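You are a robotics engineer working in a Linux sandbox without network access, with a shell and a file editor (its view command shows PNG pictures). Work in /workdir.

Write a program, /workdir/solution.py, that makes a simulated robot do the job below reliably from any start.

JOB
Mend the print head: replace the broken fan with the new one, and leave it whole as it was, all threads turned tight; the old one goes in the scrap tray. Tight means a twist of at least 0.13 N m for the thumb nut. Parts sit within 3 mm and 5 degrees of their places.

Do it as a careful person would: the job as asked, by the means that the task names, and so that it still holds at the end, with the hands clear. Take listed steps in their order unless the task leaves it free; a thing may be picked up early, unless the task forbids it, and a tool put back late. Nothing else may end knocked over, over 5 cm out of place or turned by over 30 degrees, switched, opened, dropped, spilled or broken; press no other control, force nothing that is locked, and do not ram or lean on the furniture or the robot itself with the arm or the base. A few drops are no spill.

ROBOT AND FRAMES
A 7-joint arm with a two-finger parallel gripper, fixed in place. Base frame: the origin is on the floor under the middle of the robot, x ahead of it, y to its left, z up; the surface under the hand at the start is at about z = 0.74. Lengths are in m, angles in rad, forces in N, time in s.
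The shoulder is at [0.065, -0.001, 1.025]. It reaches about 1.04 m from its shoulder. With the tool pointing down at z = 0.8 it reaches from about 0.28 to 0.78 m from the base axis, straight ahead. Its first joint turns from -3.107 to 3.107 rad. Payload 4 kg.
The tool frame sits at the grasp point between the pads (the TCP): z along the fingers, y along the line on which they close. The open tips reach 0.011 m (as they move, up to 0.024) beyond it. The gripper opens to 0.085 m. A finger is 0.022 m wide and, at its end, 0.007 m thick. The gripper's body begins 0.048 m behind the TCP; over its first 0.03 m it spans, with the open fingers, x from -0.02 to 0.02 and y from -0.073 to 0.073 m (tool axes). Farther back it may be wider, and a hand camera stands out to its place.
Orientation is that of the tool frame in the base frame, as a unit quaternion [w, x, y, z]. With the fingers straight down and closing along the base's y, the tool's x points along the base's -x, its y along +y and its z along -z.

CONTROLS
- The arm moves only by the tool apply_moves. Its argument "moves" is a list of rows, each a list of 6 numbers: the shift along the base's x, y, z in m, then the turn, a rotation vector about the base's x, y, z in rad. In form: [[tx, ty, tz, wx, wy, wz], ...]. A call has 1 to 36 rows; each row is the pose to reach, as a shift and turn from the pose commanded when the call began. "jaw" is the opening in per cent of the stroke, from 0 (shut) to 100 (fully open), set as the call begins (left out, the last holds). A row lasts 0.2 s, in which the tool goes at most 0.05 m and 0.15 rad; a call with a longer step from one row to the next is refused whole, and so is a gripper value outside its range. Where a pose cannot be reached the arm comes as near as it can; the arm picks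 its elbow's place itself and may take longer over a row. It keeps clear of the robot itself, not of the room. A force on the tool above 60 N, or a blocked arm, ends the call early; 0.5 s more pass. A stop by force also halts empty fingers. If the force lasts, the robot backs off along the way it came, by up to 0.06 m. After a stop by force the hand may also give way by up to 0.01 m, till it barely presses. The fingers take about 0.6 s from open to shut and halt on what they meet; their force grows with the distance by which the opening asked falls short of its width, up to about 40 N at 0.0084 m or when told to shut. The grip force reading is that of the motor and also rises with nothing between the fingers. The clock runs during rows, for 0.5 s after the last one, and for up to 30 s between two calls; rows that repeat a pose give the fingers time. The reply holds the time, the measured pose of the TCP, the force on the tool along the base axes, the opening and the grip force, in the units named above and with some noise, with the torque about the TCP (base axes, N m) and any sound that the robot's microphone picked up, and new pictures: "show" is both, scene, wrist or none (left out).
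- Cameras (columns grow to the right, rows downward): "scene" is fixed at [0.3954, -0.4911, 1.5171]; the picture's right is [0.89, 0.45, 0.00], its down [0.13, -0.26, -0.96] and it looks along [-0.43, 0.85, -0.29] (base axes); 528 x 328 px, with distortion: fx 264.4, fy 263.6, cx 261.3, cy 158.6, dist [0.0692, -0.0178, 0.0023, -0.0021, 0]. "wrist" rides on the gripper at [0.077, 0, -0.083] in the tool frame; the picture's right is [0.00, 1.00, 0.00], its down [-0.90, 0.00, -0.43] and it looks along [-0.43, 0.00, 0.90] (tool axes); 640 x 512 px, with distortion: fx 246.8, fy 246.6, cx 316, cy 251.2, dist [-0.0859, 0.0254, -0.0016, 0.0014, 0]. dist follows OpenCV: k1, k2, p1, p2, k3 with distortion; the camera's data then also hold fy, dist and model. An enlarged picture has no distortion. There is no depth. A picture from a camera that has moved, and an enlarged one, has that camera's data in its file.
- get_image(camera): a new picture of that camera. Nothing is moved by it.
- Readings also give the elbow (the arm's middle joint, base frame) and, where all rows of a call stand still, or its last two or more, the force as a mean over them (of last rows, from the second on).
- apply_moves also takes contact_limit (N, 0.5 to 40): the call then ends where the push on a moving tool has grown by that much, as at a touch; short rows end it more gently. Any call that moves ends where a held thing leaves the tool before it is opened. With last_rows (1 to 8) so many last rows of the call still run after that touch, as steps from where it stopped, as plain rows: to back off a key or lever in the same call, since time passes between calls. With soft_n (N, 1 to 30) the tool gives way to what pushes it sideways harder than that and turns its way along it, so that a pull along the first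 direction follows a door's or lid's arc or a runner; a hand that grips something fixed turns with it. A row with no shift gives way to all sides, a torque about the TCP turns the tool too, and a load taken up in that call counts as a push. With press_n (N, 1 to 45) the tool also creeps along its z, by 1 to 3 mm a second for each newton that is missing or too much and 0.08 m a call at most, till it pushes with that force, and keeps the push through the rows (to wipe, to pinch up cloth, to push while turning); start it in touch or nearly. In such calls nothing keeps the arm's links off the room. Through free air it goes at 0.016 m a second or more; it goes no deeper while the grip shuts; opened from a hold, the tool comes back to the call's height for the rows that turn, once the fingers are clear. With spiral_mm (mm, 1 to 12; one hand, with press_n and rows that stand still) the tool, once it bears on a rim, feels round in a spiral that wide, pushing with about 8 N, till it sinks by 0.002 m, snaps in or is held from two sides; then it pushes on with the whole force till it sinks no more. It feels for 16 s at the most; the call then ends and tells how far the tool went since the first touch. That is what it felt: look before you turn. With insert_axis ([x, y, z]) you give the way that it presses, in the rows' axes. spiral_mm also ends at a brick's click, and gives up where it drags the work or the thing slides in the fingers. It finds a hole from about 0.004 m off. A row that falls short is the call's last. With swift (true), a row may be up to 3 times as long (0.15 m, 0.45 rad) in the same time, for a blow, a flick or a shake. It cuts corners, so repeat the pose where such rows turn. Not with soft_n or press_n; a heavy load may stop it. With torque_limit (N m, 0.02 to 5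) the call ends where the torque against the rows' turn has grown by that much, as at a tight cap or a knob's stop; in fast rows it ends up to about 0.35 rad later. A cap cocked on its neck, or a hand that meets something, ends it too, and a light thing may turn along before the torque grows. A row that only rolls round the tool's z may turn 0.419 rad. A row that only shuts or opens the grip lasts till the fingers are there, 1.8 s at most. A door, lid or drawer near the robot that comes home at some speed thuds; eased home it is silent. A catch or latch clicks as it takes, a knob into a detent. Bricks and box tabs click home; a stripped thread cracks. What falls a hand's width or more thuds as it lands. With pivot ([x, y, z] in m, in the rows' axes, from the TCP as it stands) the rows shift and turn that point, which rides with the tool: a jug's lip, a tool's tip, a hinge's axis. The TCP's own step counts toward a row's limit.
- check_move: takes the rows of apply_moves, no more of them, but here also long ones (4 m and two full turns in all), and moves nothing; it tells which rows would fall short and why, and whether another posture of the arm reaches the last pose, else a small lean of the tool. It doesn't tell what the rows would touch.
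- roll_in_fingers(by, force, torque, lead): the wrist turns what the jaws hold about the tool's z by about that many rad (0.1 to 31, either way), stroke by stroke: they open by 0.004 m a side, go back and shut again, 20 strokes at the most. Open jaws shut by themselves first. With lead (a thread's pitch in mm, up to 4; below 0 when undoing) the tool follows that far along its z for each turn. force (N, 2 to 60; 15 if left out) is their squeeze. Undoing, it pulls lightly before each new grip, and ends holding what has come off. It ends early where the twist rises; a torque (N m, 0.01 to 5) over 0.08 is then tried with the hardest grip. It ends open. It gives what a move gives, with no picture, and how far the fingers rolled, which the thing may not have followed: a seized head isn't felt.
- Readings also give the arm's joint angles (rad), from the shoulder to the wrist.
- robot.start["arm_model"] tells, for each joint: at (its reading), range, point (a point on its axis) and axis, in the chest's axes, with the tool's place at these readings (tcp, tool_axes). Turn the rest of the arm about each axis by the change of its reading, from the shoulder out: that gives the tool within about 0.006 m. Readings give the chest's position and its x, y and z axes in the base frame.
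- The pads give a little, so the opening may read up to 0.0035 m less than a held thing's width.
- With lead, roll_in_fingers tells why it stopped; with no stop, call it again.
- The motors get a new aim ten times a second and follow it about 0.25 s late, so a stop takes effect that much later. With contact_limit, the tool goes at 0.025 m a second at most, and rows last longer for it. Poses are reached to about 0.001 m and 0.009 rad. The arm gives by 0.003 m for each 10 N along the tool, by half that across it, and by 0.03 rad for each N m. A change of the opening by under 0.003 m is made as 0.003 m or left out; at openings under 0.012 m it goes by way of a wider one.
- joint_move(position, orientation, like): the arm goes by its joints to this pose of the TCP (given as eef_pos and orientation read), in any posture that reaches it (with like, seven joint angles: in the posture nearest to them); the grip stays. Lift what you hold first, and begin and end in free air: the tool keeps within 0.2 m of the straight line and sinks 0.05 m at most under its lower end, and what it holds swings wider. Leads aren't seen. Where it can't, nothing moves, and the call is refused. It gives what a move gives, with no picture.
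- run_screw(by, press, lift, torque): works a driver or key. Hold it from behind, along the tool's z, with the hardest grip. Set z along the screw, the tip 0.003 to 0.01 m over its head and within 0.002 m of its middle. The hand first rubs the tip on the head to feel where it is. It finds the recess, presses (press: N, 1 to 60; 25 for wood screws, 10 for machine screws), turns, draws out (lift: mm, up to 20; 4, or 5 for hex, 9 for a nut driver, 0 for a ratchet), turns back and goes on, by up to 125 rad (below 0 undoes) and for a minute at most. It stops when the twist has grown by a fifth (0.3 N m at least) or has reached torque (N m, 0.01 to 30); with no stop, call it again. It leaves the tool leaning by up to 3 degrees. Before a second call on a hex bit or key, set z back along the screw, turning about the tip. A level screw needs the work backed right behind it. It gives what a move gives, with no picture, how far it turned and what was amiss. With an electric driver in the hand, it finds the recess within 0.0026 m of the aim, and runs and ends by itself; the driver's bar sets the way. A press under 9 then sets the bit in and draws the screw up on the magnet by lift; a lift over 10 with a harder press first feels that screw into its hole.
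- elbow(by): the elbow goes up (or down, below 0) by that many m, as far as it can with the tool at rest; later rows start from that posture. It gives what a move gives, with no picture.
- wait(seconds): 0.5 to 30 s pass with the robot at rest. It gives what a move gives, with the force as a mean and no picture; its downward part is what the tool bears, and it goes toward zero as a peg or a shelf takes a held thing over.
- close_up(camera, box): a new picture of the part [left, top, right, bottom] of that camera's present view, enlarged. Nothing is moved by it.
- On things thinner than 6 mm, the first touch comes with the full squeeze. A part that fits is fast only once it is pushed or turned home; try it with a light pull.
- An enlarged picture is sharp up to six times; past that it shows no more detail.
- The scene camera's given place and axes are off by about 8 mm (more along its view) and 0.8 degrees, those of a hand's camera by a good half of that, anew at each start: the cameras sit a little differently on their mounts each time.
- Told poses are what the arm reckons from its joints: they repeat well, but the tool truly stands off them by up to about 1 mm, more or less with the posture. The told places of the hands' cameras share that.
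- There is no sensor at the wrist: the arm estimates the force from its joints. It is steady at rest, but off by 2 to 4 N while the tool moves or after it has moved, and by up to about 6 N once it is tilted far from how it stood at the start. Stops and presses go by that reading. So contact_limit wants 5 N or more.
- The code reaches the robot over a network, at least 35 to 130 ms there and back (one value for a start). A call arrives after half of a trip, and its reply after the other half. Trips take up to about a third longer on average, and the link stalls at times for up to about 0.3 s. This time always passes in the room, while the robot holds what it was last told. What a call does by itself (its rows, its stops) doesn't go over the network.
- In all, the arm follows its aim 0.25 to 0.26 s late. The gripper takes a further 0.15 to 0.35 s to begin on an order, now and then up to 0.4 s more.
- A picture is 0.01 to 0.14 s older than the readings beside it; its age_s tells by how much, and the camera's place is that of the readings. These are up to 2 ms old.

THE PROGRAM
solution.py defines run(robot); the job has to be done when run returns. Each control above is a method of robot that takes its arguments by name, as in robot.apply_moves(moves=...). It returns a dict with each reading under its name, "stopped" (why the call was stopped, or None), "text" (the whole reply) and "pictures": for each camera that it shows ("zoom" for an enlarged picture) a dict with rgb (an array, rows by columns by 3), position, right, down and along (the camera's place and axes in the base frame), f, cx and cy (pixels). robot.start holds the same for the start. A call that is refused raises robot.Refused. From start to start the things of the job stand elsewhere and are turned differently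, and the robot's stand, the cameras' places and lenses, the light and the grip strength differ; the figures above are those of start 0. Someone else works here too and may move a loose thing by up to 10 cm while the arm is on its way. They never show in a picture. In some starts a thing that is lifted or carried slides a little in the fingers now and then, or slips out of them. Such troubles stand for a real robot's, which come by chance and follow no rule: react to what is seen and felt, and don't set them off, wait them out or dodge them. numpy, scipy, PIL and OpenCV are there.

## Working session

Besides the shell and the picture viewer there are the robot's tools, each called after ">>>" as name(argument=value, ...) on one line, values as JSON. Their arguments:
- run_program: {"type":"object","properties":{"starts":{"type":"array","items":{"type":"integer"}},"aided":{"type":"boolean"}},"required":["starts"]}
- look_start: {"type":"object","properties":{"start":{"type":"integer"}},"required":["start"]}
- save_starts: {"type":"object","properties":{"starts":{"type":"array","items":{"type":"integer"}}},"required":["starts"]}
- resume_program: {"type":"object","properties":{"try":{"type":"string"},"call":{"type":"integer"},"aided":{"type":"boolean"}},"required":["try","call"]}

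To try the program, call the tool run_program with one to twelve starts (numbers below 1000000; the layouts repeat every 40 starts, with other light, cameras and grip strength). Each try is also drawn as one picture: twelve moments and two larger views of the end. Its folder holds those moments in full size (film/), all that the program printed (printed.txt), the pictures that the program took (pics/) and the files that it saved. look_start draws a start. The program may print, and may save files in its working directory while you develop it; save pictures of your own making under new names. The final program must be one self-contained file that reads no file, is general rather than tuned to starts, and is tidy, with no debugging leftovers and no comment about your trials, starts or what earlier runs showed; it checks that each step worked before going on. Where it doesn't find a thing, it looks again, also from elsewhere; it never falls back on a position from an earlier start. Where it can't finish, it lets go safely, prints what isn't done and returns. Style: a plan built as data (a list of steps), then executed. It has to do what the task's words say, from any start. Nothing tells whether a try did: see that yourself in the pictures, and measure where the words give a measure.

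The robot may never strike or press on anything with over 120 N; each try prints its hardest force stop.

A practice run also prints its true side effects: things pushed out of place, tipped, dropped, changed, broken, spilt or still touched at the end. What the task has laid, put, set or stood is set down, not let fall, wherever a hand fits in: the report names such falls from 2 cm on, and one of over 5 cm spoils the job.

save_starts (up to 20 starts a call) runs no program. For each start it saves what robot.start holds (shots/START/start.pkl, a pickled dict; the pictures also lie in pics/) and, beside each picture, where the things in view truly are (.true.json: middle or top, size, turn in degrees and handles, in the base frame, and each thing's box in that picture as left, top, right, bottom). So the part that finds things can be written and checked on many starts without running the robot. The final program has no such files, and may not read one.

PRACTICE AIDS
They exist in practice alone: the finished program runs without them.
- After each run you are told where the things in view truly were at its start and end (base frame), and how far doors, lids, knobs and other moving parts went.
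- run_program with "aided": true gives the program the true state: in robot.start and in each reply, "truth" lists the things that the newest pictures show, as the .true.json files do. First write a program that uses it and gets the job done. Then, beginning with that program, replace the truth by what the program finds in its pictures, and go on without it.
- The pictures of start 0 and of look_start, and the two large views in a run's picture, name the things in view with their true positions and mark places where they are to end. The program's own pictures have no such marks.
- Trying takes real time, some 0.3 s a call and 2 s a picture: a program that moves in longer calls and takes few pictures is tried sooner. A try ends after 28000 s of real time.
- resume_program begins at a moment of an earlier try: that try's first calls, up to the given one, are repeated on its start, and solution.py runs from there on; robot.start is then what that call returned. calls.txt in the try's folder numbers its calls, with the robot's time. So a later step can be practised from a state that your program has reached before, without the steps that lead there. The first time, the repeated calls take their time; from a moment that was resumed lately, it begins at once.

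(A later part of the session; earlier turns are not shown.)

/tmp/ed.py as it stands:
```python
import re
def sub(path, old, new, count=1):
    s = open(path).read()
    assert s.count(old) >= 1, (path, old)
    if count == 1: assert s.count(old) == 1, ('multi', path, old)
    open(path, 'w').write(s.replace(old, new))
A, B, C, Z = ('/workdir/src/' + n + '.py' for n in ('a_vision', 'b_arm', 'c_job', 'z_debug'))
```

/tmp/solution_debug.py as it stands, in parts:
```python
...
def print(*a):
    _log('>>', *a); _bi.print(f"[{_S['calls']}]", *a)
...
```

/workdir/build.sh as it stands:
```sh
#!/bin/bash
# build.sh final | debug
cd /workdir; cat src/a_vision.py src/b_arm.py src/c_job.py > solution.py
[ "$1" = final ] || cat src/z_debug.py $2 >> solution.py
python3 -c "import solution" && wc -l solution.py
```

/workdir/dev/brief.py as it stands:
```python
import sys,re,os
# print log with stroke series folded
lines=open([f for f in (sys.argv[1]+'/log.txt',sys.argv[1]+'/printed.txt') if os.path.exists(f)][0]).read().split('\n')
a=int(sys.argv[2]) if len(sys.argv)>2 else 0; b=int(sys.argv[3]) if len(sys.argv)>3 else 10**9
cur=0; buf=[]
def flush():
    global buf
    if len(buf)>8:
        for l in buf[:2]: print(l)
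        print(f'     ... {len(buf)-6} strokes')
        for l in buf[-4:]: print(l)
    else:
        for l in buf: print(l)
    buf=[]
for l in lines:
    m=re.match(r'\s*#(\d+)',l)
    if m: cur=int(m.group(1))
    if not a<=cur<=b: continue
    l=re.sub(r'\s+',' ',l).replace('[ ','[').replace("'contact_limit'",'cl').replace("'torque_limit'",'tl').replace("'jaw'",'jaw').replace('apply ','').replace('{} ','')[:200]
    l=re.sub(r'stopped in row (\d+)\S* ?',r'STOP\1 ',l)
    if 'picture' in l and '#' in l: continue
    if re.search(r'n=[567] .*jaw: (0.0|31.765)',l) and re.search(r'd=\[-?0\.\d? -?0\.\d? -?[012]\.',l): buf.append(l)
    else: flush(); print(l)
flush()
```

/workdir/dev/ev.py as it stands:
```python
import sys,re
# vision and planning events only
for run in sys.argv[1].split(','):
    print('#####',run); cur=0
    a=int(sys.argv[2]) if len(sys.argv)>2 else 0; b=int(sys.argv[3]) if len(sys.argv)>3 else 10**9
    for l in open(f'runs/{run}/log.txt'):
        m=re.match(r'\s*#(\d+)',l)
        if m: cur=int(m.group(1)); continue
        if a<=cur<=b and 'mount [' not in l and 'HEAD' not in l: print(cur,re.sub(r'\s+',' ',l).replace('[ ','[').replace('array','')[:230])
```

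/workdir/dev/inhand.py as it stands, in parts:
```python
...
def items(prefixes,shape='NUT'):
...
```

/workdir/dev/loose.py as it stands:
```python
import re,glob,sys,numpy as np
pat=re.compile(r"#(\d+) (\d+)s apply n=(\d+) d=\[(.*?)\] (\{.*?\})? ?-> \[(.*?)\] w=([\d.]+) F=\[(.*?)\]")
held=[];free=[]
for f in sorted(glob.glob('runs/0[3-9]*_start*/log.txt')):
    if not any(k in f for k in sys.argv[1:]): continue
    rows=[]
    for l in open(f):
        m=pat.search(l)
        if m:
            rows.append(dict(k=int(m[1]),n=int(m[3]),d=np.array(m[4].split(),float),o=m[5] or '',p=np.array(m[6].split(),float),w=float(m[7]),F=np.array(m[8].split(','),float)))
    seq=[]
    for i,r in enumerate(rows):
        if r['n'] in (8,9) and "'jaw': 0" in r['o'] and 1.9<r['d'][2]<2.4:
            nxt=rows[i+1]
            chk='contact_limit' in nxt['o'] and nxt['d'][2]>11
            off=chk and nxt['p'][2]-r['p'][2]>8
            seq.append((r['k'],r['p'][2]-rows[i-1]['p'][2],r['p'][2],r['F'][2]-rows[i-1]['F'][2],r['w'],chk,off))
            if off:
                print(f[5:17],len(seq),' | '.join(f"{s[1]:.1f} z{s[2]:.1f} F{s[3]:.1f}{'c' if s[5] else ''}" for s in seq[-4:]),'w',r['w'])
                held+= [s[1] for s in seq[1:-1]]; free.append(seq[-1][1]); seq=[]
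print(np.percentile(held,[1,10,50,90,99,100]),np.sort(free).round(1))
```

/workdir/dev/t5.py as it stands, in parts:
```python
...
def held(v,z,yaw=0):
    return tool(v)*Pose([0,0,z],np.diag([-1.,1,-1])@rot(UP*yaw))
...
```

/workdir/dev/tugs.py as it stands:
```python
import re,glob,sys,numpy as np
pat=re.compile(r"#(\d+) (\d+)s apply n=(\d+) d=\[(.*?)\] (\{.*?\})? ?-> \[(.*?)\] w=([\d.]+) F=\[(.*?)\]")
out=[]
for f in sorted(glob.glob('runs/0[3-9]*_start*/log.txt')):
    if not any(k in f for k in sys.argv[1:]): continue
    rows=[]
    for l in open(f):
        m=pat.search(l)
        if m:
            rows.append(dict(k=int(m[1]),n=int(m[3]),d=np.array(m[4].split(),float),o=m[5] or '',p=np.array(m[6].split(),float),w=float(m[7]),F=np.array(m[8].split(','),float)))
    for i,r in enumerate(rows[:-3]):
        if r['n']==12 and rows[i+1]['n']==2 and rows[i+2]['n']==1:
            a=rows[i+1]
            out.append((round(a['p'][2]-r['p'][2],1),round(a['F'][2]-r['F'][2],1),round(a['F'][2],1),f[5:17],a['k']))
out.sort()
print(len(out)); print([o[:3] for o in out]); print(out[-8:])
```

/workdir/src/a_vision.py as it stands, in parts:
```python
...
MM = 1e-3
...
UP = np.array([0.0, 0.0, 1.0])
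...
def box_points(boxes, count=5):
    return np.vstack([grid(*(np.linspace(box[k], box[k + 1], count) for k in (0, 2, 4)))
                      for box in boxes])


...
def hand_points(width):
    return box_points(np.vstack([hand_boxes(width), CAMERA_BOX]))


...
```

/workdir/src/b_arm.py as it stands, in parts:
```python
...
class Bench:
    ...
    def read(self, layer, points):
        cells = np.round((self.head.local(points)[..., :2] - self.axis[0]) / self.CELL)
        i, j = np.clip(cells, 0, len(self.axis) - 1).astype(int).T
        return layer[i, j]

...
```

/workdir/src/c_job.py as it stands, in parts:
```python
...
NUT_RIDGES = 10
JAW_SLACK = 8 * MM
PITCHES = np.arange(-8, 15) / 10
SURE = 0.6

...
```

```bash
cd /workdir; grep -n "TRAY" runs/053_start68/log.txt | cut -c1-140; python3 dev/brief.py runs/053_start68 262 284 | cut -c1-190; python3 dev/brief.py runs/053_start68 575 596 | cut -c1-190;  python3 dev/loose.py 053 | cut -c1-130 | tail -26; python3 dev/tugs.py 053 | tail -1
```

```text
40:    fit v011 TRAY share=0.87 [-262.6   20.3   -0.5] yaw=64.4 tilt=0.1
41:    fit v011 TRAY share=0.87 [-262.6   20.3   -0.5] yaw=64.4 tilt=0.1
261:    fit v027 TRAY share=0.97 [-260.2   21.1   -0.2] yaw=64.3 tilt=0.1
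262:    fit v027 TRAY share=0.97 [-260.2   21.2   -0.2] yaw=64.3 tilt=0.1
275:    fit v029 TRAY share=0.97 [-261.2   21.6    0.3] yaw=64.4 tilt=0.1
276:    fit v029 TRAY share=0.97 [-261.2   21.6    0.3] yaw=64.4 tilt=0.1
685:    fit v048 TRAY share=0.40 [-251.2   19.8    0.7] yaw=76.5 tilt=0.0
686:    fit v048 TRAY share=0.50 [-246.5   39.5    0.7] yaw=76.5 tilt=0.0
690:    fit v050 TRAY share=0.97 [-245.6   45.4    0.4] yaw=76.6 tilt=0.1
691:    fit v050 TRAY share=0.97 [-245.6   45.4    0.4] yaw=76.6 tilt=0.1
704:    fit v054 TRAY share=0.93 [-244.6   45.7    0.9] yaw=76.6 tilt=0.2
705:    fit v054 TRAY share=0.93 [-244.6   45.7    0.9] yaw=76.6 tilt=0.2
 #262 533s n=2 d=[0. 0. 0.] {jaw: 27.294} -> [-119.1 -1.5 26.4] w=23.2 F=[-0.1, -0.8, 0.1] Tz=0.15 j3=0.1 j5=-0.1 j6=0.7 j7=-1.0 
 #263 535s n=2 d=[0. 0. 0.] {jaw: 0.0} -> [-119.2 -1.4 26.4] w=19.2 F=[-0.1, -1.0, 0.2] Tz=0.14 j3=0.1 j5=-0.1 j6=0.7 j7=-1.0 
 #264 536s n=4 d=[0. 0. 10.] {cl: 20} -> [-119.9 -0.8 36.5] w=19.2 F=[0.6, -0.8, -1.1] Tz=-0.01 j3=0.1 j5=-0.1 j6=0.7 j7=-1.0 
 #265 539s n=12 d=[58.2 -84.3 74.4] -> [-19.1 -20.7 110.5] w=19.2 F=[-1.1, -0.4, -0.1] Tz=0.09 j3=-0.2 j5=0.1 j6=0.9 j7=-0.1 
 fit v038 NUT share=1.00 [-19.4 -21.1 82.9] yaw=-94.5 tilt=1.0 in hand [0.3 -0.4 -27.6] tilt=0.8 (was [-0.1 -1.1 -26. ])
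 fit v038 NUT share=1.00 [-19.4 -21.1 82.9] yaw=-94.5 tilt=1.0 in hand [0.3 -0.4 -27.7] tilt=0.8 (was [-0.1 -1.1 -26. ])
 fit v038 NUT share=0.97 [-19.2 -19.8 84.5] yaw=-94.5 tilt=0.7 in hand [-0.9 -0.3 -26. ] tilt=0.5 (was [-0.1 -1.1 -26. ])
 #267 540s n=3 d=[-0.3 0.7 -6.3] {cl: 12} -> [-19.9 -19.7 104.9] w=19.2 F=[0.1, -0.7, -1.3] Tz=0.24 j3=-0.2 j5=0.1 j6=0.8 j7=-0.2 
 #268 541s n=2 d=[-0. -0.2 -0.2] {cl: 12} -> [-19.8 -19.8 104.6] w=19.2 F=[0.0, -0.9, -1.5] Tz=0.24 j3=-0.2 j5=0.1 j6=0.8 j7=-0.2 
 #269 543s n=6 d=[0. 0. -13.4] {cl: 6} -> [-19.3 -20.9 93.7] w=19.2 F=[-0.1, -1.7, -5.5] Tz=0.16 j3=-0.2 j5=0.2 j6=0.8 j7=-0.2 STOP5 the force on the tool changed by as much a 
 #270 546s n=12 d=[-0.3 -0.1 -0.8] -> [-19.9 -19.9 96.1] w=19.2 F=[0.2, 1.6, 1.4] Tz=-0.05 j3=0.2 j5=-0.2 j6=0.8 j7=-1.3 
 #271 547s n=2 d=[0. 0. 5.4] -> [-19.4 -20.8 99.9] w=19.2 F=[0.5, -1.6, -0.9] Tz=-0.12 j3=0.2 j5=-0.2 j6=0.8 j7=-1.3 
 #272 548s n=1 d=[0. 0. -5.4] -> [-19.3 -20.3 96.4] w=19.2 F=[-0.5, -0.8, 1.8] Tz=0.01 j3=0.2 j5=-0.2 j6=0.8 j7=-1.3 
>> screw on the front thumb nut: the front nut does not catch the thread
 #273 550s n=6 d=[-0.2 0.3 20. ] {cl: 15} -> [-20.2 -20.3 115.1] w=19.2 F=[0.4, -0.3, -1.1] Tz=-0.1 j3=0.2 j5=-0.1 j6=0.9 j7=-1.3 
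 #274 553s n=13 d=[0.4 -0.3 -0.6] -> [-19.9 -20.5 114.9] w=19.2 F=[-0.8, -1.1, 0.4] Tz=0.04 j3=-0.2 j5=0.1 j6=0.8 j7=-0.1 
 fit v039 NUT share=1.00 [-20.5 -20.4 87.1] yaw=-94.9 tilt=0.8 in hand [0.4 -0.7 -27.8] tilt=1.6 (was [0.3 -0.4 -27.6])
 fit v039 NUT share=1.00 [-20.5 -20.5 87.1] yaw=-94.9 tilt=0.8 in hand [0.4 -0.7 -27.8] tilt=1.6 (was [0.3 -0.4 -27.6])
 fit v039 NUT share=0.94 [-20.2 -18.4 90.1] yaw=-94.6 tilt=0.8 in hand [-1.7 -0.6 -24.9] tilt=1.5 (was [0.3 -0.4 -27.6])
 #276 554s n=3 d=[0.2 -0.2 -9.9] {cl: 12} -> [-18.9 -20.4 104.9] w=19.2 F=[-0.2, -1.7, 0.3] Tz=0.12 j3=-0.2 j5=0.1 j6=0.8 j7=-0.1 
 #277 555s n=2 d=[-0.2 0.2 -0.2] {cl: 12} -> [-19. -20.2 105.1] w=19.2 F=[0.0, -1.8, 0.5] Tz=0.13 j3=-0.2 j5=0.1 j6=0.8 j7=-0.1 
 #278 556s n=2 d=[-0.2 0.1 -0.3] {cl: 12} -> [-19.6 -20.8 103.8] w=19.2 F=[-1.4, -1.1, -0.7] Tz=0.13 j3=-0.2 j5=0.1 j6=0.8 j7=-0.1 
 #279 557s n=2 d=[0.2 0.1 0.3] {cl: 12} -> [-19.6 -20.8 103.9] w=19.2 F=[-1.3, -1.2, -0.6] Tz=0.13 j3=-0.2 j5=0.1 j6=0.8 j7=-0.1 
 #280 559s n=6 d=[0. 0. -13.4] {cl: 6} -> [-19.3 -20.1 96.1] w=19.2 F=[-1.0, -0.4, 0.3] Tz=0.03 j3=-0.2 j5=0.1 j6=0.8 j7=-0.1 STOP6 the force on the tool changed by as much a 
 #281 566s n=3 d=[0. 0. 0.] {'press_n': 6, 'spiral_mm': 3} -> [-19.4 -21.3 93.6] w=19.2 F=[0.1, -0.5, -0.4] Tz=0.08 j3=-0.1 j5=0.1 j6=0.8 j7=-0.2 STOP3 it sank and bears again, or is held 
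 #282 569s n=12 d=[-1. 1.6 -0.8] -> [-21.1 -19.3 93.3] w=19.2 F=[1.4, 2.2, 1.0] Tz=0.0 j3=0.3 j5=-0.2 j6=0.8 j7=-1.3 
 #283 570s n=2 d=[0. 0. 2.7] -> [-21.1 -19.3 93.3] w=19.2 F=[2.4, 2.4, -3.0] Tz=0.01 j3=0.3 j5=-0.2 j6=0.8 j7=-1.3 
 #284 571s n=1 d=[0. 0. -2.7] -> [-21.1 -19.3 93.3] w=19.2 F=[0.9, 1.0, 2.9] Tz=-0.01 j3=0.3 j5=-0.2 j6=0.8 j7=-1.3 
 #575 1008s n=1 d=[-0.1 0. 0. ] -> [17.2 19.6 89. ] w=18.7 F=[1.7, 2.7, 0.2] Tz=0.25 j3=0.2 j5=-0.1 j6=0.9 j7=-1.1 
 #576 1009s n=1 d=[-0.1 0. 0. ] -> [17. 20. 88.9] w=19.2 F=[1.6, 5.1, -0.4] Tz=0.56 j3=0.2 j5=-0.2 j6=0.9 j7=-1.2 
 #577 1012s n=7 d=[0.8 0. 0. ] {jaw: np.float64(32.235)} -> [18.7 17.9 88.5] w=28.0 F=[0.6, -1.1, -0.4] Tz=0.19 j3=-0.2 j5=0.2 j6=0.9 j7=-0.1 
 #578 1013s n=5 d=[0. 0. 48.] -> [19.1 18.5 137. ] w=28.0 F=[-1.0, -1.0, -1.0] Tz=-0.11 j3=-0.2 j5=0.1 j6=1.0 j7=-0.1 
== check that the broken fan is in the tray (t=1013, call 578)
 #579 1016s n=13 d=[-197.7 199.2 -26.5] {jaw: 100.0} -> [-261.7 20.8 110.2] w=84.8 F=[0.3, -1.8, -0.2] Tz=0.14 j3=-0.3 j5=0.2 j6=1.0 j7=-0.2 
 fit v048 TRAY share=0.40 [-251.2 19.8 0.7] yaw=76.5 tilt=0.0
 fit v048 TRAY share=0.50 [-246.5 39.5 0.7] yaw=76.5 tilt=0.0
 #581 1018s n=5 d=[-14.5 -37. 109.6] {jaw: 100.0} -> [-246.2 -15.7 220. ] w=84.8 F=[0.4, 0.0, -1.0] Tz=-0.12 j3=-0.3 j5=0.2 j6=1.2 j7=-0.1 
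 fit v050 TRAY share=0.97 [-245.6 45.4 0.4] yaw=76.6 tilt=0.1
 fit v050 TRAY share=0.97 [-245.6 45.4 0.4] yaw=76.6 tilt=0.1
 fit v051 OLD_FAN share=0.15 [-265.5 20.4 3.7] yaw=31.7 tilt=0.0
 fit v051 OLD_FAN share=0.12 [-263.1 18.6 3.7] yaw=42.3 tilt=0.0
>> check that the broken fan is in the tray: the broken fan is not seen in the scrap tray
 #585 1021s n=6 d=[0. -0.1 20. ] {cl: 15} -> [-246. -15.2 240. ] w=84.8 F=[0.3, -0.2, -1.6] Tz=-0.05 j3=-0.3 j5=0.2 j6=1.3 j7=-0.1 
 #586 1022s n=2 d=[0.8 0.1 -20. ] {jaw: 100.0} -> [-245.5 -15.3 220.3] w=84.8 F=[0.4, -1.7, 0.1] Tz=0.02 j3=-0.3 j5=0.2 j6=1.2 j7=-0.1 
 fit v053 OLD_FAN share=0.95 [-245.4 45. 0.6] yaw=46.5 tilt=0.1
 fit v053 OLD_FAN share=0.95 [-245.4 45. 0.6] yaw=46.5 tilt=0.1
 #589 1025s n=4 d=[42.3 43.3 -109.6] {jaw: 100.0} -> [-246. 45.3 110.1] w=84.8 F=[-0.2, -1.0, 1.1] Tz=0.01 j3=-0.3 j5=0.2 j6=1.1 j7=-0.2 
 fit v054 TRAY share=0.93 [-244.6 45.7 0.9] yaw=76.6 tilt=0.2
 fit v054 TRAY share=0.93 [-244.6 45.7 0.9] yaw=76.6 tilt=0.2
 fit v055 OLD_FAN share=1.00 [-244.3 44.1 1.8] yaw=46.5 tilt=0.3
 fit v055 OLD_FAN share=1.00 [-244.3 44.1 1.8] yaw=46.5 tilt=0.3
== check the print head (t=1025, call 591)
 #592 1029s n=12 d=[143. -205. 18.6] {jaw: 100.0} -> [-0.1 0.3 129.7] w=84.8 F=[-1.3, -1.1, -1.2] Tz=0.05 j3=-0.4 j5=0.3 j6=1.0 j7=0.6 
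 fit v056 NUT share=0.94 [-19.8 -19.9 63.1] yaw=0.0 tilt=0.6
 fit v057 NUT share=0.94 [20. 20. 63.2] yaw=0.1 tilt=0.3
== take the hand away (t=1029, call 594)
 #595 1031s n=9 d=[-61. -51.8 90.7] {jaw: 100.0} -> [-7.4 -79.4 219.6] w=84.8 F=[-0.2, -1.3, -0.3] Tz=-0.11 j3=-0.3 j5=0.1 j6=1.1 j7=-0.1 
>> The print head is mended.

053_start68/ 28 0.9 z94.4 F-4.5c | 0.7 z93.8 F-3.5c | 0.3 z94.1 F-1.9c | 2.9 z96.6 F0.8c w 19.5
053_start68/ 28 0.5 z94.2 F-2.6c | 0.5 z94.3 F-4.7c | 1.4 z95.0 F-2.2c | 2.2 z96.0 F-0.9c w 19.5
053_start72/ 27 -0.5 z93.9 F-5.0c | 0.3 z94.1 F-5.0c | 0.6 z94.6 F-3.8c | 2.0 z96.6 F0.0c w 19.1
053_start72/ 26 0.2 z94.2 F-2.6c | 0.2 z94.4 F-2.6c | -0.8 z94.1 F-2.9c | 2.7 z97.1 F-0.4c w 19.1
053_start73/ 28 1.7 z94.9 F-1.2c | -0.1 z94.2 F-0.3c | 0.2 z94.5 F-2.8c | 2.1 z96.6 F-1.2c w 19.5
053_start73/ 28 0.3 z93.8 F-3.4c | 1.1 z93.7 F-2.4c | -0.6 z93.8 F-3.5c | 1.2 z96.2 F-0.3c w 19.5
053_start74/ 28 0.0 z94.1 F-5.5c | 0.5 z94.6 F-0.3c | -1.0 z94.1 F-4.4c | 2.5 z96.4 F0.4c w 19.2
053_start74/ 27 0.2 z94.1 F-3.8c | -0.4 z93.9 F-4.1c | 0.5 z94.7 F-4.2c | 2.3 z96.7 F-0.3c w 19.2
053_start75/ 28 0.5 z94.1 F-6.0c | 0.5 z94.4 F-4.9c | 0.4 z94.4 F-3.5c | 2.4 z96.8 F-1.1c w 19.6
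053_start75/ 28 -0.1 z93.8 F-4.1c | -0.6 z93.9 F-3.4c | 0.2 z94.4 F-2.6c | 1.7 z95.0 F-0.6c w 19.2
053_start76/ 27 -0.8 z93.3 F-2.1c | -0.5 z94.0 F-2.7c | 0.2 z93.9 F-3.7c | 2.1 z95.8 F0.0c w 19.6
053_start76/ 28 1.2 z94.5 F-1.6c | 1.0 z94.4 F-1.7c | 0.8 z94.7 F-3.6c | 1.6 z95.6 F-2.3c w 19.2
053_start77/ 28 0.3 z94.2 F-2.6c | 1.1 z94.2 F-0.5c | 0.7 z94.5 F-4.5c | 1.7 z96.0 F-0.3c w 19.2
053_start77/ 28 -1.2 z93.2 F-6.1c | 0.4 z94.7 F-1.1c | -0.2 z94.4 F-4.1c | 1.5 z96.2 F-1.3c w 19.6
053_start78/ 28 0.4 z94.3 F-3.3c | 0.0 z94.2 F-4.4c | 1.0 z94.8 F-2.6c | 1.7 z96.2 F1.2c w 19.7
053_start78/ 28 0.2 z94.1 F-3.3c | 0.2 z95.2 F-1.4c | -0.2 z94.4 F-2.1c | 2.2 z97.2 F-0.6c w 20.1
053_start79/ 28 0.5 z94.8 F0.5c | 0.7 z94.5 F-3.9c | 0.1 z94.3 F-0.8c | 0.9 z95.3 F0.4c w 19.6
053_start79/ 28 0.5 z94.0 F-3.7c | 0.2 z94.2 F-2.7c | 0.0 z94.9 F-1.3c | 1.8 z96.6 F-0.4c w 19.6
053_start80/ 28 0.2 z94.1 F-4.4c | 0.1 z94.4 F-5.1c | 0.1 z94.6 F-4.1c | 2.2 z96.5 F-1.3c w 19.6
053_start80/ 28 0.2 z94.3 F-4.3c | 0.7 z94.6 F-4.8c | -0.4 z94.3 F-4.8c | 2.0 z96.6 F-1.2c w 19.6
053_start81/ 28 0.2 z94.8 F-3.3c | 0.4 z94.8 F-2.7c | 0.3 z94.9 F-3.2c | 2.0 z96.6 F2.1c w 19.6
053_start81/ 28 1.2 z94.9 F-2.5c | 1.3 z94.9 F-4.0c | 0.1 z95.2 F-2.0c | 2.4 z96.9 F0.6c w 19.6
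053_start82/ 28 0.2 z93.4 F-5.0c | 0.0 z93.4 F-3.5c | -0.3 z93.5 F-6.0c | 1.9 z95.5 F-2.2c w 19.6
053_start82/ 28 0.2 z93.6 F-2.0c | 0.4 z93.8 F-2.2c | 0.3 z95.0 F-1.9c | 1.6 z96.3 F-1.9c w 19.6
[-0.882 -0.3    0.2    0.8    1.5    1.7  ] [0.9 1.2 1.5 1.6 1.6 1.7 1.7 1.7 1.8 1.9 2.  2.  2.  2.1 2.1 2.2 2.2 2.2
 2.3 2.4 2.4 2.5 2.7 2.9]
[(np.float64(0.0), np.float64(-2.9), np.float64(-0.8), '053_start82/', 338), (np.float64(0.0), np.float64(-2.8), np.float64(-3.0), '053_start72/', 383), (np.float64(0.0), np.float64(-2.8), np.float64(-0.6), '053_start79/', 284), (np.float64(0.1), np.float64(-7.5), np.float64(-2.8), '053_start73/', 269), (np.float64(0.1), np.float64(-6.4), np.float64(-3.8), '053_start77/', 278), (np.float64(0.1), np.float64(-5.4), np.float64(-2.3), '053_start78/', 353), (np.float64(0.1), np.float64(-5.3), np.float64(-2.5), '053_start80/', 368), (np.float64(3.8), np.float64(-2.3), np.float64(-0.9), '053_start68/', 271)]
```

View /workdir/runs/053_start68/film.png

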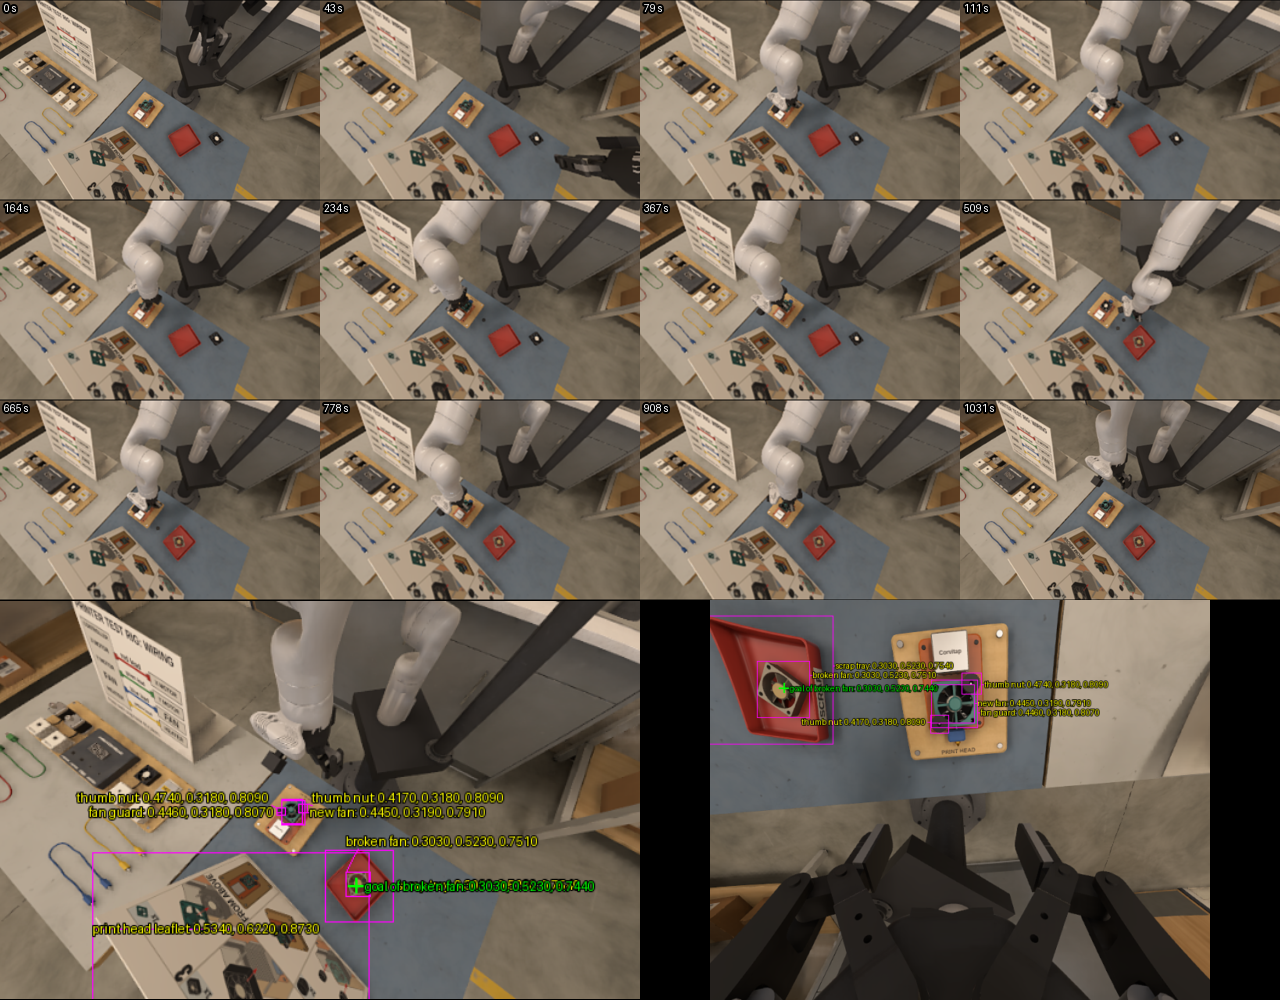

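```bash
cd /workdir; python3 dev/brief.py runs/053_start68 195 258 | cut -c1-170; ls runs/053_start68/film
```

```text
 #195 436s n=9 d=[0. 0. -24.] {cl: 6} -> [-149.5 -68.3 29.1] w=14.5 F=[0.4, -1.5, -0.2] Tz=0.09 j3=0.1 j5=-0.0 j6=0.5 j7=-1.0 STOP9 the force on the tool changed by as mu
 #196 438s n=2 d=[0. 0. 0.] {jaw: 17.059} -> [-149.4 -68.3 29.1] w=14.5 F=[0.3, -1.6, -0.4] Tz=0.08 j3=0.1 j5=-0.0 j6=0.5 j7=-1.0 
 #197 439s n=2 d=[0. 0. 0.] {jaw: 26.471} -> [-149.4 -68.3 29.1] w=22.5 F=[0.5, -1.8, -0.1] Tz=0.08 j3=0.1 j5=-0.0 j6=0.5 j7=-1.0 
 #198 441s n=5 d=[-1.5 0.2 48. ] -> [-150.3 -68.8 77.3] w=22.5 F=[0.0, -0.1, -0.8] Tz=-0.09 j3=0.1 j5=-0.0 j6=0.7 j7=-1.0 
 fit v025 GUARD share=0.89 [-148.7 -67.7 0.2] yaw=-0.6 tilt=0.0
 fit v025 GUARD share=0.89 [-148.7 -67.7 0.2] yaw=-0.6 tilt=0.0
== put the broken fan in the scrap tray (t=441, call 199)
 #200 443s n=8 d=[155.9 -56.6 37.1] {jaw: np.float64(68.235)} -> [0.6 -0.1 114.2] w=58.5 F=[-0.6, 0.0, -0.4] Tz=-0.07 j3=-0.2 j5=0.1 j6=0.9 j7=-0.0 
 fit v026 OLD_FAN share=0.92 [0.3 0.4 44. ] yaw=-0.6 tilt=0.1
 #202 445s n=7 d=[0.5 0.2 -27.5] {cl: 12} -> [0.4 0.5 86.3] w=58.5 F=[-1.1, -0.3, -0.5] Tz=0.13 j3=-0.2 j5=0.2 j6=0.8 j7=-0.0 
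 #203 447s n=5 d=[-0. -0. -20.] {cl: 8} -> [0.7 0.4 66.9] w=58.5 F=[-0.4, -1.0, 0.3] Tz=0.13 j3=-0.2 j5=0.2 j6=0.8 j7=-0.0 
 #204 449s n=2 d=[0. 0. 0.] {jaw: 0.0} -> [0.7 0.4 67.1] w=50.0 F=[-0.3, -1.0, 0.3] Tz=0.14 j3=-0.2 j5=0.2 j6=0.8 j7=-0.0 
 #205 450s n=2 d=[0. 0. 0.] {jaw: 63.529} -> [0.8 0.4 67.1] w=53.5 F=[-0.3, -1.2, 0.2] Tz=0.13 j3=-0.2 j5=0.2 j6=0.8 j7=-0.0 
 #206 452s n=2 d=[0. 0. 0.] {jaw: 0.0} -> [0.7 0.4 67.3] w=50.0 F=[-0.2, -0.9, 0.1] Tz=0.13 j3=-0.2 j5=0.2 j6=0.8 j7=-0.0 
 #207 455s n=11 d=[0. 0. 36.7] {cl: 20} -> [0.2 0.7 103.7] w=50.0 F=[-0.1, -0.7, 0.2] Tz=-0.24 j3=-0.2 j5=0.1 j6=0.9 j7=-0.0 
 putting broken fan at [-262.6 20.3 3.5] yaw-easy=0.20 pitch=-0.00 part tilt=0.00
 #208 458s n=13 d=[-172.9 199. -1.2] -> [-262.7 20.1 101.9] w=50.0 F=[0.5, 0.1, -0.7] Tz=0.07 j3=-0.3 j5=0.3 j6=1.0 j7=0.0 
 fit v027 TRAY share=0.97 [-260.2 21.1 -0.2] yaw=64.3 tilt=0.1
 fit v027 TRAY share=0.97 [-260.2 21.2 -0.2] yaw=64.3 tilt=0.1
 fit v028 OLD_FAN share=0.98 [-263.3 19.4 78.7] yaw=34.5 tilt=0.3 in hand [0.2 -0.9 -23.2] tilt=0.3 (was [-0. -0.5 -23.3])
 fit v028 OLD_FAN share=0.98 [-263.3 19.4 78.6] yaw=34.5 tilt=0.3 in hand [0.2 -0.9 -23.2] tilt=0.3 (was [-0. -0.5 -23.3])
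 fit v028 OLD_FAN share=0.81 [-261.2 16.5 75.2] yaw=33.5 tilt=4.0 in hand [3.8 -0.7 -26.7] tilt=3.9 (was [-0. -0.5 -23.3])
 putting broken fan at [-260.2 21.2 3.8] yaw-easy=0.20 pitch=-0.00 part tilt=0.00
 #211 460s n=4 d=[3. -0.8 -54.7] -> [-259.4 22.3 47.4] w=50.0 F=[-0.7, -1.2, -0.8] Tz=0.21 j3=-0.3 j5=0.3 j6=0.9 j7=0.0 
 #212 463s n=9 d=[0. 0. -24.] {cl: 6} -> [-259.7 22.2 27.1] w=50.0 F=[-1.1, -0.8, 1.0] Tz=0.1 j3=-0.3 j5=0.3 j6=0.9 j7=-0.0 STOP9 the force on the tool changed by as much
 #213 464s n=2 d=[0. 0. 0.] {jaw: 58.824} -> [-259.5 22.2 27.1] w=50.0 F=[-0.9, -0.6, 0.6] Tz=0.11 j3=-0.3 j5=0.3 j6=0.9 j7=-0.0 
 #214 466s n=2 d=[0. 0. 0.] {jaw: 68.235} -> [-259.5 22.2 27.1] w=58.0 F=[-0.8, -0.6, 0.6] Tz=0.11 j3=-0.3 j5=0.3 j6=0.9 j7=-0.0 
 #215 467s n=5 d=[0. 0.1 48. ] -> [-259.8 22.8 75.7] w=58.0 F=[-0.8, -1.7, -0.1] Tz=-0.15 j3=-0.3 j5=0.3 j6=1.0 j7=0.0 
 #216 468s n=3 d=[-1.2 -0.5 34.5] {jaw: 100.0} -> [-260.2 21. 110.1] w=85.3 F=[-0.7, -0.8, -1.3] Tz=-0.13 j3=-0.3 j5=0.2 j6=1.0 j7=-0.2 
 fit v029 TRAY share=0.97 [-261.2 21.6 0.3] yaw=64.4 tilt=0.1
 fit v029 TRAY share=0.97 [-261.2 21.6 0.3] yaw=64.4 tilt=0.1
 fit v030 OLD_FAN share=1.00 [-260.7 22. 3.7] yaw=34.8 tilt=0.0
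 fit v030 OLD_FAN share=1.00 [-260.7 22. 3.7] yaw=34.8 tilt=0.0
== put the new fan on the studs (t=468, call 218)
 grasp new fan w=50 yaw-easy=-1.11 pitch=0.00 roll=-0.00 part tilt=0.00
 #219 471s n=9 d=[-168.9 17.6 -39.4] {jaw: np.float64(68.235)} -> [-392.3 -84.5 69.5] w=58.0 F=[0.5, -0.4, -0.9] Tz=0.17 j3=-0.0 j5=0.0 j6=0.9 j7=-1.1 
 fit v031 NEW_FAN share=1.00 [-393.3 -83. 0.1] yaw=66.5 tilt=0.1
 fit v031 NEW_FAN share=1.00 [-393.3 -83. 0.1] yaw=66.5 tilt=0.1
 #221 474s n=7 d=[0.7 1. -27. ] {cl: 12} -> [-393.4 -83.7 42.5] w=58.0 F=[-0.2, -1.4, -0.2] Tz=0.01 j3=-0.0 j5=0.0 j6=0.8 j7=-1.1 
 #222 475s n=2 d=[0.4 -0.1 0.1] {cl: 12} -> [-392.2 -83.3 42.8] w=58.0 F=[-1.1, -0.4, -0.6] Tz=0.03 j3=-0.0 j5=0.0 j6=0.8 j7=-1.1 
 #223 476s n=5 d=[-0. 0. -20.] {cl: 8} -> [-392.6 -83. 23. ] w=58.0 F=[-1.2, -0.5, -0.4] Tz=0.25 j3=-0.0 j5=0.0 j6=0.8 j7=-1.1 
 #224 478s n=2 d=[0. 0. 0.] {jaw: 0.0} -> [-392.7 -83.1 23.2] w=50.0 F=[-1.1, -0.6, 0.2] Tz=0.25 j3=-0.0 j5=0.0 j6=0.8 j7=-1.1 
 #225 480s n=2 d=[0. 0. 0.] {jaw: 63.529} -> [-392.8 -83. 23.2] w=53.5 F=[-0.9, -0.7, 0.2] Tz=0.26 j3=-0.0 j5=0.0 j6=0.8 j7=-1.1 
 #226 481s n=2 d=[0. 0. 0.] {jaw: 0.0} -> [-392.8 -83. 23.4] w=50.0 F=[-1.0, -0.8, 0.0] Tz=0.25 j3=-0.0 j5=0.0 j6=0.8 j7=-1.1 
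 #227 483s n=4 d=[0. 0. 10.] {cl: 20} -> [-392.4 -83.5 33.5] w=50.0 F=[-0.9, 0.9, -1.0] Tz=-0.07 j3=-0.0 j5=0.0 j6=0.8 j7=-1.1 
 #228 487s n=19 d=[338.3 -216.6 75.2] -> [-0.1 0.2 108.6] w=50.0 F=[-0.6, -0.8, -0.7] Tz=0.04 j3=-0.2 j5=0.2 j6=0.9 j7=-0.0 
 fit v032 NEW_FAN share=0.17 [0.4 0.2 87. ] yaw=91.3 tilt=5.2 in hand [-0.2 0.4 -21.6] tilt=5.5 (was [0.2 -0.6 -23.4])
 fit v032 NEW_FAN share=0.95 [-0.9 -0.5 74. ] yaw=90.0 tilt=3.1 in hand [0.5 -1. -34.6] tilt=2.7 (was [0.2 -0.6 -23.4])
 fit v032 NEW_FAN share=0.95 [-0.9 -0.5 74. ] yaw=90.0 tilt=3.1 in hand [0.5 -1. -34.6] tilt=2.7 (was [0.2 -0.6 -23.4])
 #230 489s n=2 d=[-0.5 -1.4 3. ] {cl: 12} -> [0.4 -1.2 111.7] w=50.0 F=[-0.5, -0.7, -0.6] Tz=0.06 j3=-0.2 j5=0.2 j6=0.8 j7=-0.0 
 #231 490s n=2 d=[0.1 -0.1 -0.2] {cl: 12} -> [0.5 -1.1 111.6] w=50.0 F=[-0.4, -0.8, -0.7] Tz=0.06 j3=-0.2 j5=0.2 j6=0.8 j7=-0.0 
 #232 493s n=14 d=[0. 0. -36.7] {cl: 6} -> [0.8 -1.1 78.2] w=50.0 F=[-0.9, -1.3, -0.1] Tz=0.16 j3=-0.2 j5=0.2 j6=0.7 j7=-0.0 STOP14 the force on the tool changed by as mu
 #233 495s n=2 d=[0. 0. 0.] {jaw: 68.235} -> [0.8 -1.1 78.2] w=58.7 F=[-1.0, -0.7, -0.6] Tz=0.14 j3=-0.2 j5=0.2 j6=0.7 j7=-0.0 
 #234 496s n=5 d=[-1.8 -1.7 47.9] -> [0.5 -3.7 125.8] w=58.7 F=[0.9, -1.9, -1.0] Tz=-0.1 j3=-0.2 j5=0.2 j6=0.8 j7=-0.0 
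 fit v033 NEW_FAN share=0.90 [-0.3 0.4 43.8] yaw=90.2 tilt=0.1
== put the fan guard back (t=496, call 235)
 grasp guard w=14 yaw-easy=-1.04 pitch=-0.00 roll=-0.00 part tilt=0.00
 #236 499s n=8 d=[-151.2 58.4 -48.5] {jaw: np.float64(26.471)} -> [-147.9 -67.7 77.4] w=22.7 F=[-0.9, -1.7, 0.3] Tz=0.03 j3=0.0 j5=-0.0 j6=0.7 j7=-1.0 
 fit v034 GUARD share=0.91 [-148.5 -67.5 0.2] yaw=-0.7 tilt=0.0
 fit v034 GUARD share=0.91 [-148.5 -67.5 0.2] yaw=-0.7 tilt=0.0
 #238 501s n=7 d=[0.1 -0.1 -28. ] {cl: 12} -> [-147.6 -68.7 48.9] w=22.7 F=[0.5, -1.1, -1.4] Tz=0.06 j3=0.0 j5=-0.0 j6=0.6 j7=-1.0 
 #239 502s n=2 d=[0.1 0.3 0.2] {cl: 12} -> [-148.4 -67.5 48.9] w=22.7 F=[0.3, -0.7, 0.1] Tz=0.02 j3=0.0 j5=-0.0 j6=0.6 j7=-1.0 
 #240 503s n=2 d=[0. -0.3 0.2] {cl: 12} -> [-148.3 -67.6 50.1] w=22.7 F=[-0.1, -0.8, 0.8] Tz=-0.02 j3=0.0 j5=-0.0 j6=0.6 j7=-1.0 
 #241 504s n=2 d=[0. -0.2 -0.2] {cl: 12} -> [-148.2 -67.7 50. ] w=22.7 F=[-0.3, -0.8, 0.7] Tz=-0.02 j3=0.0 j5=-0.0 j6=0.6 j7=-1.0 
 #242 506s n=6 d=[-0. 0. -20.] {cl: 8} -> [-147.6 -68.3 29.6] w=22.7 F=[-0.2, -1.8, -1.2] Tz=0.13 j3=0.0 j5=-0.0 j6=0.6 j7=-1.0 
 #243 507s n=2 d=[0. 0. 0.] {jaw: 0.0} -> [-147.5 -68.2 29.7] w=14.5 F=[-0.1, -1.9, -1.0] Tz=0.13 j3=0.0 j5=-0.0 j6=0.6 j7=-1.0 
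 #244 508s n=2 d=[0. 0. 0.] {jaw: 21.765} -> [-147.5 -68.2 29.7] w=18.5 F=[0.0, -1.8, -1.3] Tz=0.13 j3=0.0 j5=-0.0 j6=0.6 j7=-1.0 
 #245 510s n=2 d=[0. 0. 0.] {jaw: 0.0} -> [-147.5 -68.2 29.7] w=14.5 F=[0.1, -1.8, -1.2] Tz=0.13 j3=0.0 j5=-0.0 j6=0.6 j7=-1.0 
 #246 511s n=4 d=[0. 0. 10.] {cl: 20} -> [-148.1 -68.3 39.3] w=14.5 F=[-0.6, -1.3, -0.3] Tz=-0.04 j3=0.0 j5=-0.0 j6=0.6 j7=-1.0 
 #247 514s n=9 d=[153.1 -56.9 74.4] -> [1.4 -1. 113.7] w=14.5 F=[0.0, 0.1, 0.2] Tz=0.01 j3=0.0 j5=-0.0 j6=0.9 j7=-0.7 
 fit v035 GUARD share=0.77 [0.3 -1.3 84.2] yaw=0.2 tilt=1.5 in hand [0.9 -0.5 -29.5] tilt=1.7 (was [0.2 -1.1 -29.4])
 fit v035 GUARD share=0.71 [-1.2 -2.3 80.2] yaw=0.9 tilt=3.4 in hand [2.7 -0.9 -33.6] tilt=3.2 (was [0.2 -1.1 -29.4])
 fit v035 GUARD share=0.71 [-1.2 -2.3 80.2] yaw=0.9 tilt=3.4 in hand [2.7 -0.9 -33.6] tilt=3.2 (was [0.2 -1.1 -29.4])
 #249 515s n=3 d=[1.5 0.6 -7.8] {cl: 12} -> [1.6 0.7 105.9] w=14.5 F=[-0.8, -0.9, -0.4] Tz=0.1 j3=0.0 j5=-0.0 j6=0.9 j7=-0.7 
 #250 518s n=9 d=[0. 0. -21.7] {cl: 6} -> [1.4 0.4 88.8] w=14.5 F=[0.4, 0.2, 0.2] Tz=0.06 j3=0.0 j5=-0.0 j6=0.9 j7=-0.7 STOP9 the force on the tool changed by as much a 
 #251 519s n=2 d=[0. 0. 0.] {jaw: 26.471} -> [1.4 0.4 88.8] w=22.5 F=[0.4, -0.1, -0.1] Tz=0.06 j3=0.0 j5=-0.0 j6=0.9 j7=-0.7 
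 #252 521s n=5 d=[1.1 -0.3 48. ] -> [2.2 0.7 136.8] w=22.5 F=[-0.3, 0.1, -0.8] Tz=-0.09 j3=0.0 j5=-0.0 j6=1.0 j7=-0.7 
 fit v036 GUARD share=0.95 [-0. -0.3 58.3] yaw=-0.1 tilt=1.0
== screw on the front thumb nut (t=521, call 253)
 grasp front nut w=19 yaw-easy=-1.05 pitch=-0.00 roll=-0.00 part tilt=0.00
 #254 524s n=7 d=[-88.1 84. -62.6] {jaw: np.float64(32.235)} -> [-120.3 -1. 74. ] w=27.2 F=[0.0, -1.5, -1.2] Tz=0.01 j3=0.1 j5=-0.0 j6=0.8 j7=-1.0 
 fit v037 NUT share=1.00 [-119.8 -0.5 0.4] yaw=-144.3 tilt=0.0
 fit v037 NUT share=1.00 [-119.8 -0.5 0.4] yaw=-139.8 tilt=0.0
 #256 526s n=7 d=[0.2 -0.3 -27.8] {cl: 12} -> [-118.5 -1.3 45.9] w=27.2 F=[-1.4, -1.2, 0.3] Tz=0.04 j3=0.1 j5=-0.1 j6=0.7 j7=-1.0 
 #257 527s n=2 d=[-0.2 0.3 0.2] {cl: 12} -> [-118.5 -1. 46.3] w=27.2 F=[-1.7, -1.2, 0.3] Tz=0.05 j3=0.1 j5=-0.1 j6=0.7 j7=-1.0 
 #258 528s n=2 d=[-0.3 0.2 0. ] {cl: 12} -> [-119.9 -1. 46.2] w=27.2 F=[-1.2, -0.7, 0.0] Tz=0.05 j3=0.1 j5=-0.1 j6=0.7 j7=-1.0 
00_0s.png
01_43s.png
02_79s.png
03_111s.png
04_164s.png
05_234s.png
06_367s.png
07_509s.png
08_665s.png
09_778s.png
10_908s.png
11_1031s.png
```

```bash
cd /workdir; python3 - <<'EOF'
import re,glob,numpy as np
pat=re.compile(r"fit (v\d+) (\w+) share=([\d.]+) .* in hand \[(.*?)\] tilt=([\d.]+) \(was \[(.*?)\]\)")
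out={}
for f in sorted(glob.glob('runs/0[345]*_start*/log.txt')):
    if f[5:8] not in ('035','036','047','053'): continue
    for l in open(f):
        m=pat.search(l)
        if m:
            k=(f[5:17],m[1]); s=float(m[3])
            if k not in out or s>out[k][0]+0.1: out[k]=(s,m[2],(np.array(m[4].split(),float)-np.array(m[6].split(),float)).round(1),float(m[5]))
print(len(out))
for k,v in out.items():
    if abs(v[2]).max()>3 or v[3]>6: print(k,v)
EOF
grep -n "def bulk" -A5 src/c_job.py
```

```text
372
('035_start41/', 'v032') (0.87, 'NEW_FAN', array([-0.9,  0.8, -0.1]), 6.1)
('035_start42/', 'v035') (0.8, 'GUARD', array([ 0.3, -1. , -4.5]), 1.4)
('035_start43/', 'v032') (0.99, 'NEW_FAN', array([ 0.5, -1. , -7.1]), 0.6)
('035_start46/', 'v033') (0.95, 'NEW_FAN', array([ 0.2, -1. , -0.6]), 11.8)
('035_start48/', 'v058') (0.89, 'NUT', array([-0.2,  1.1,  3.2]), 4.1)
('035_start48/', 'v074') (0.88, 'NUT', array([-0.5, -0.6, -2.2]), 139.0)
('035_start48/', 'v087') (1.0, 'NUT', array([ 0.9, -0.6, -1.1]), 83.9)
('036_start54/', 'v020') (1.0, 'NUT', array([-0.3, -0.2, -3.1]), 0.1)
('036_start55/', 'v032') (0.96, 'NEW_FAN', array([-0.8,  0.7, -0.3]), 6.2)
('036_start62/', 'v016') (1.0, 'NUT', array([-0.2, -0.1, -3.3]), 0.4)
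('036_start63/', 'v028') (0.99, 'OLD_FAN', array([ 0.3,  0.9, -4.7]), 0.7)
('047_start61/', 'v033') (0.83, 'NEW_FAN', array([-0.4, -0.6, -0.6]), 28.2)
('047_start61/', 'v036') (0.95, 'NEW_FAN', array([-0.4, -0.9, -0.5]), 6.1)
('047_start64/', 'v028') (0.99, 'OLD_FAN', array([-0.1,  0.6, -4. ]), 0.7)
('047_start67/', 'v038') (0.83, 'GUARD', array([ 0.3, -1.1, -3.9]), 1.5)
('053_start68/', 'v032') (0.95, 'NEW_FAN', array([  0.3,  -0.4, -11.2]), 2.7)
('053_start72/', 'v024') (0.77, 'GUARD', array([-0.7,  0. , -5.9]), 0.4)
('053_start72/', 'v028') (0.97, 'OLD_FAN', array([ 0.6,  0.4, -3.7]), 1.4)
('053_start72/', 'v033') (0.95, 'NEW_FAN', array([-0.6,  0.6, -0.7]), 11.5)
('053_start76/', 'v028') (1.0, 'OLD_FAN', array([ 0.5,  0.2, -5. ]), 0.8)
178:    def bulk(self, opening=None):
179-        """Points of the hand, and of what it holds, in the hand's frame."""
180-        points = [hand_points(self.arm.width), hand_points(opening or self.arm.width)]
181-        return np.vstack(points + ([self.grip(box_points(self.held.boxes))] if self.held else []))
182-
183-    def travel(self, goal, opening=None):
```

```bash
cd /workdir; cat > /tmp/e2.py <<'EOF'
exec(open('/tmp/ed.py').read())
sub(C, '''        """Points of the hand, and of what it holds, in the hand's frame."""
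        points = [hand_points(self.arm.width), hand_points(opening or self.arm.width)]
        return np.vstack(points + ([self.grip(box_points(self.held.boxes))] if self.held else []))
''', '''        """Points of the hand, and of what it holds as low as it may sag, in the hand's frame."""
        points = [hand_points(self.arm.width), hand_points(opening or self.arm.width)]
        if self.held:
            points.append(self.grip(box_points(self.held.boxes)) - UP * SAG)
        return np.vstack(points)
''')
sub(C, '''JAW_SLACK = 8 * MM
''', '''JAW_SLACK = 8 * MM
SAG = 14 * MM
''')
EOF
python3 /tmp/e2.py; ./build.sh debug; awk 'length>100' src/[abc]_*.py; cp -r src src_v8; python3 dev/ev.py 053_start80 95 135 | cut -c1-170 | grep -v glimpse | head -20
```

```text
1843 solution.py
##### 053_start80
98  putting front nut at [-120. 8. 0.] yaw-easy=-1.15 pitch=-0.00 part tilt=0.00 
101  fit v016 NUT share=1.00 [-120.4 7.7 54.6] yaw=-141.8 tilt=0.3 in hand [0.7 0.7 -26.4] tilt=0.2 (was [0. 0. -25.9]) 
101  fit v016 NUT share=1.00 [-120.4 7.7 54.6] yaw=-141.8 tilt=0.3 in hand [0.7 0.7 -26.4] tilt=0.2 (was [0. 0. -25.9]) 
101  fit v016 NUT share=1.00 [-119.9 8.1 55.4] yaw=-141.7 tilt=0.6 in hand [0.1 0.7 -25.6] tilt=0.5 (was [0. 0. -25.9]) 
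101  putting front nut at [-120. 8. 0.] yaw-easy=0.35 pitch=-0.00 part tilt=0.00 
102 >> take off the front thumb nut: stopped in row 13: the held thing left the tool; the commanded pose is now the measured one 
119  examine [18, 27, 28] NUT share=0.99 merit=110 [-122. 7.5 0.6] yaw=44.2 tilt=0.1 centre=[-122. 7.5 8.1] | truth [] 
119 == take off the rear thumb nut (t=241, call 119) 
122  fit v029 NUT share=0.87 [20.2 20. 63.7] yaw=-0.1 tilt=0.2 
```

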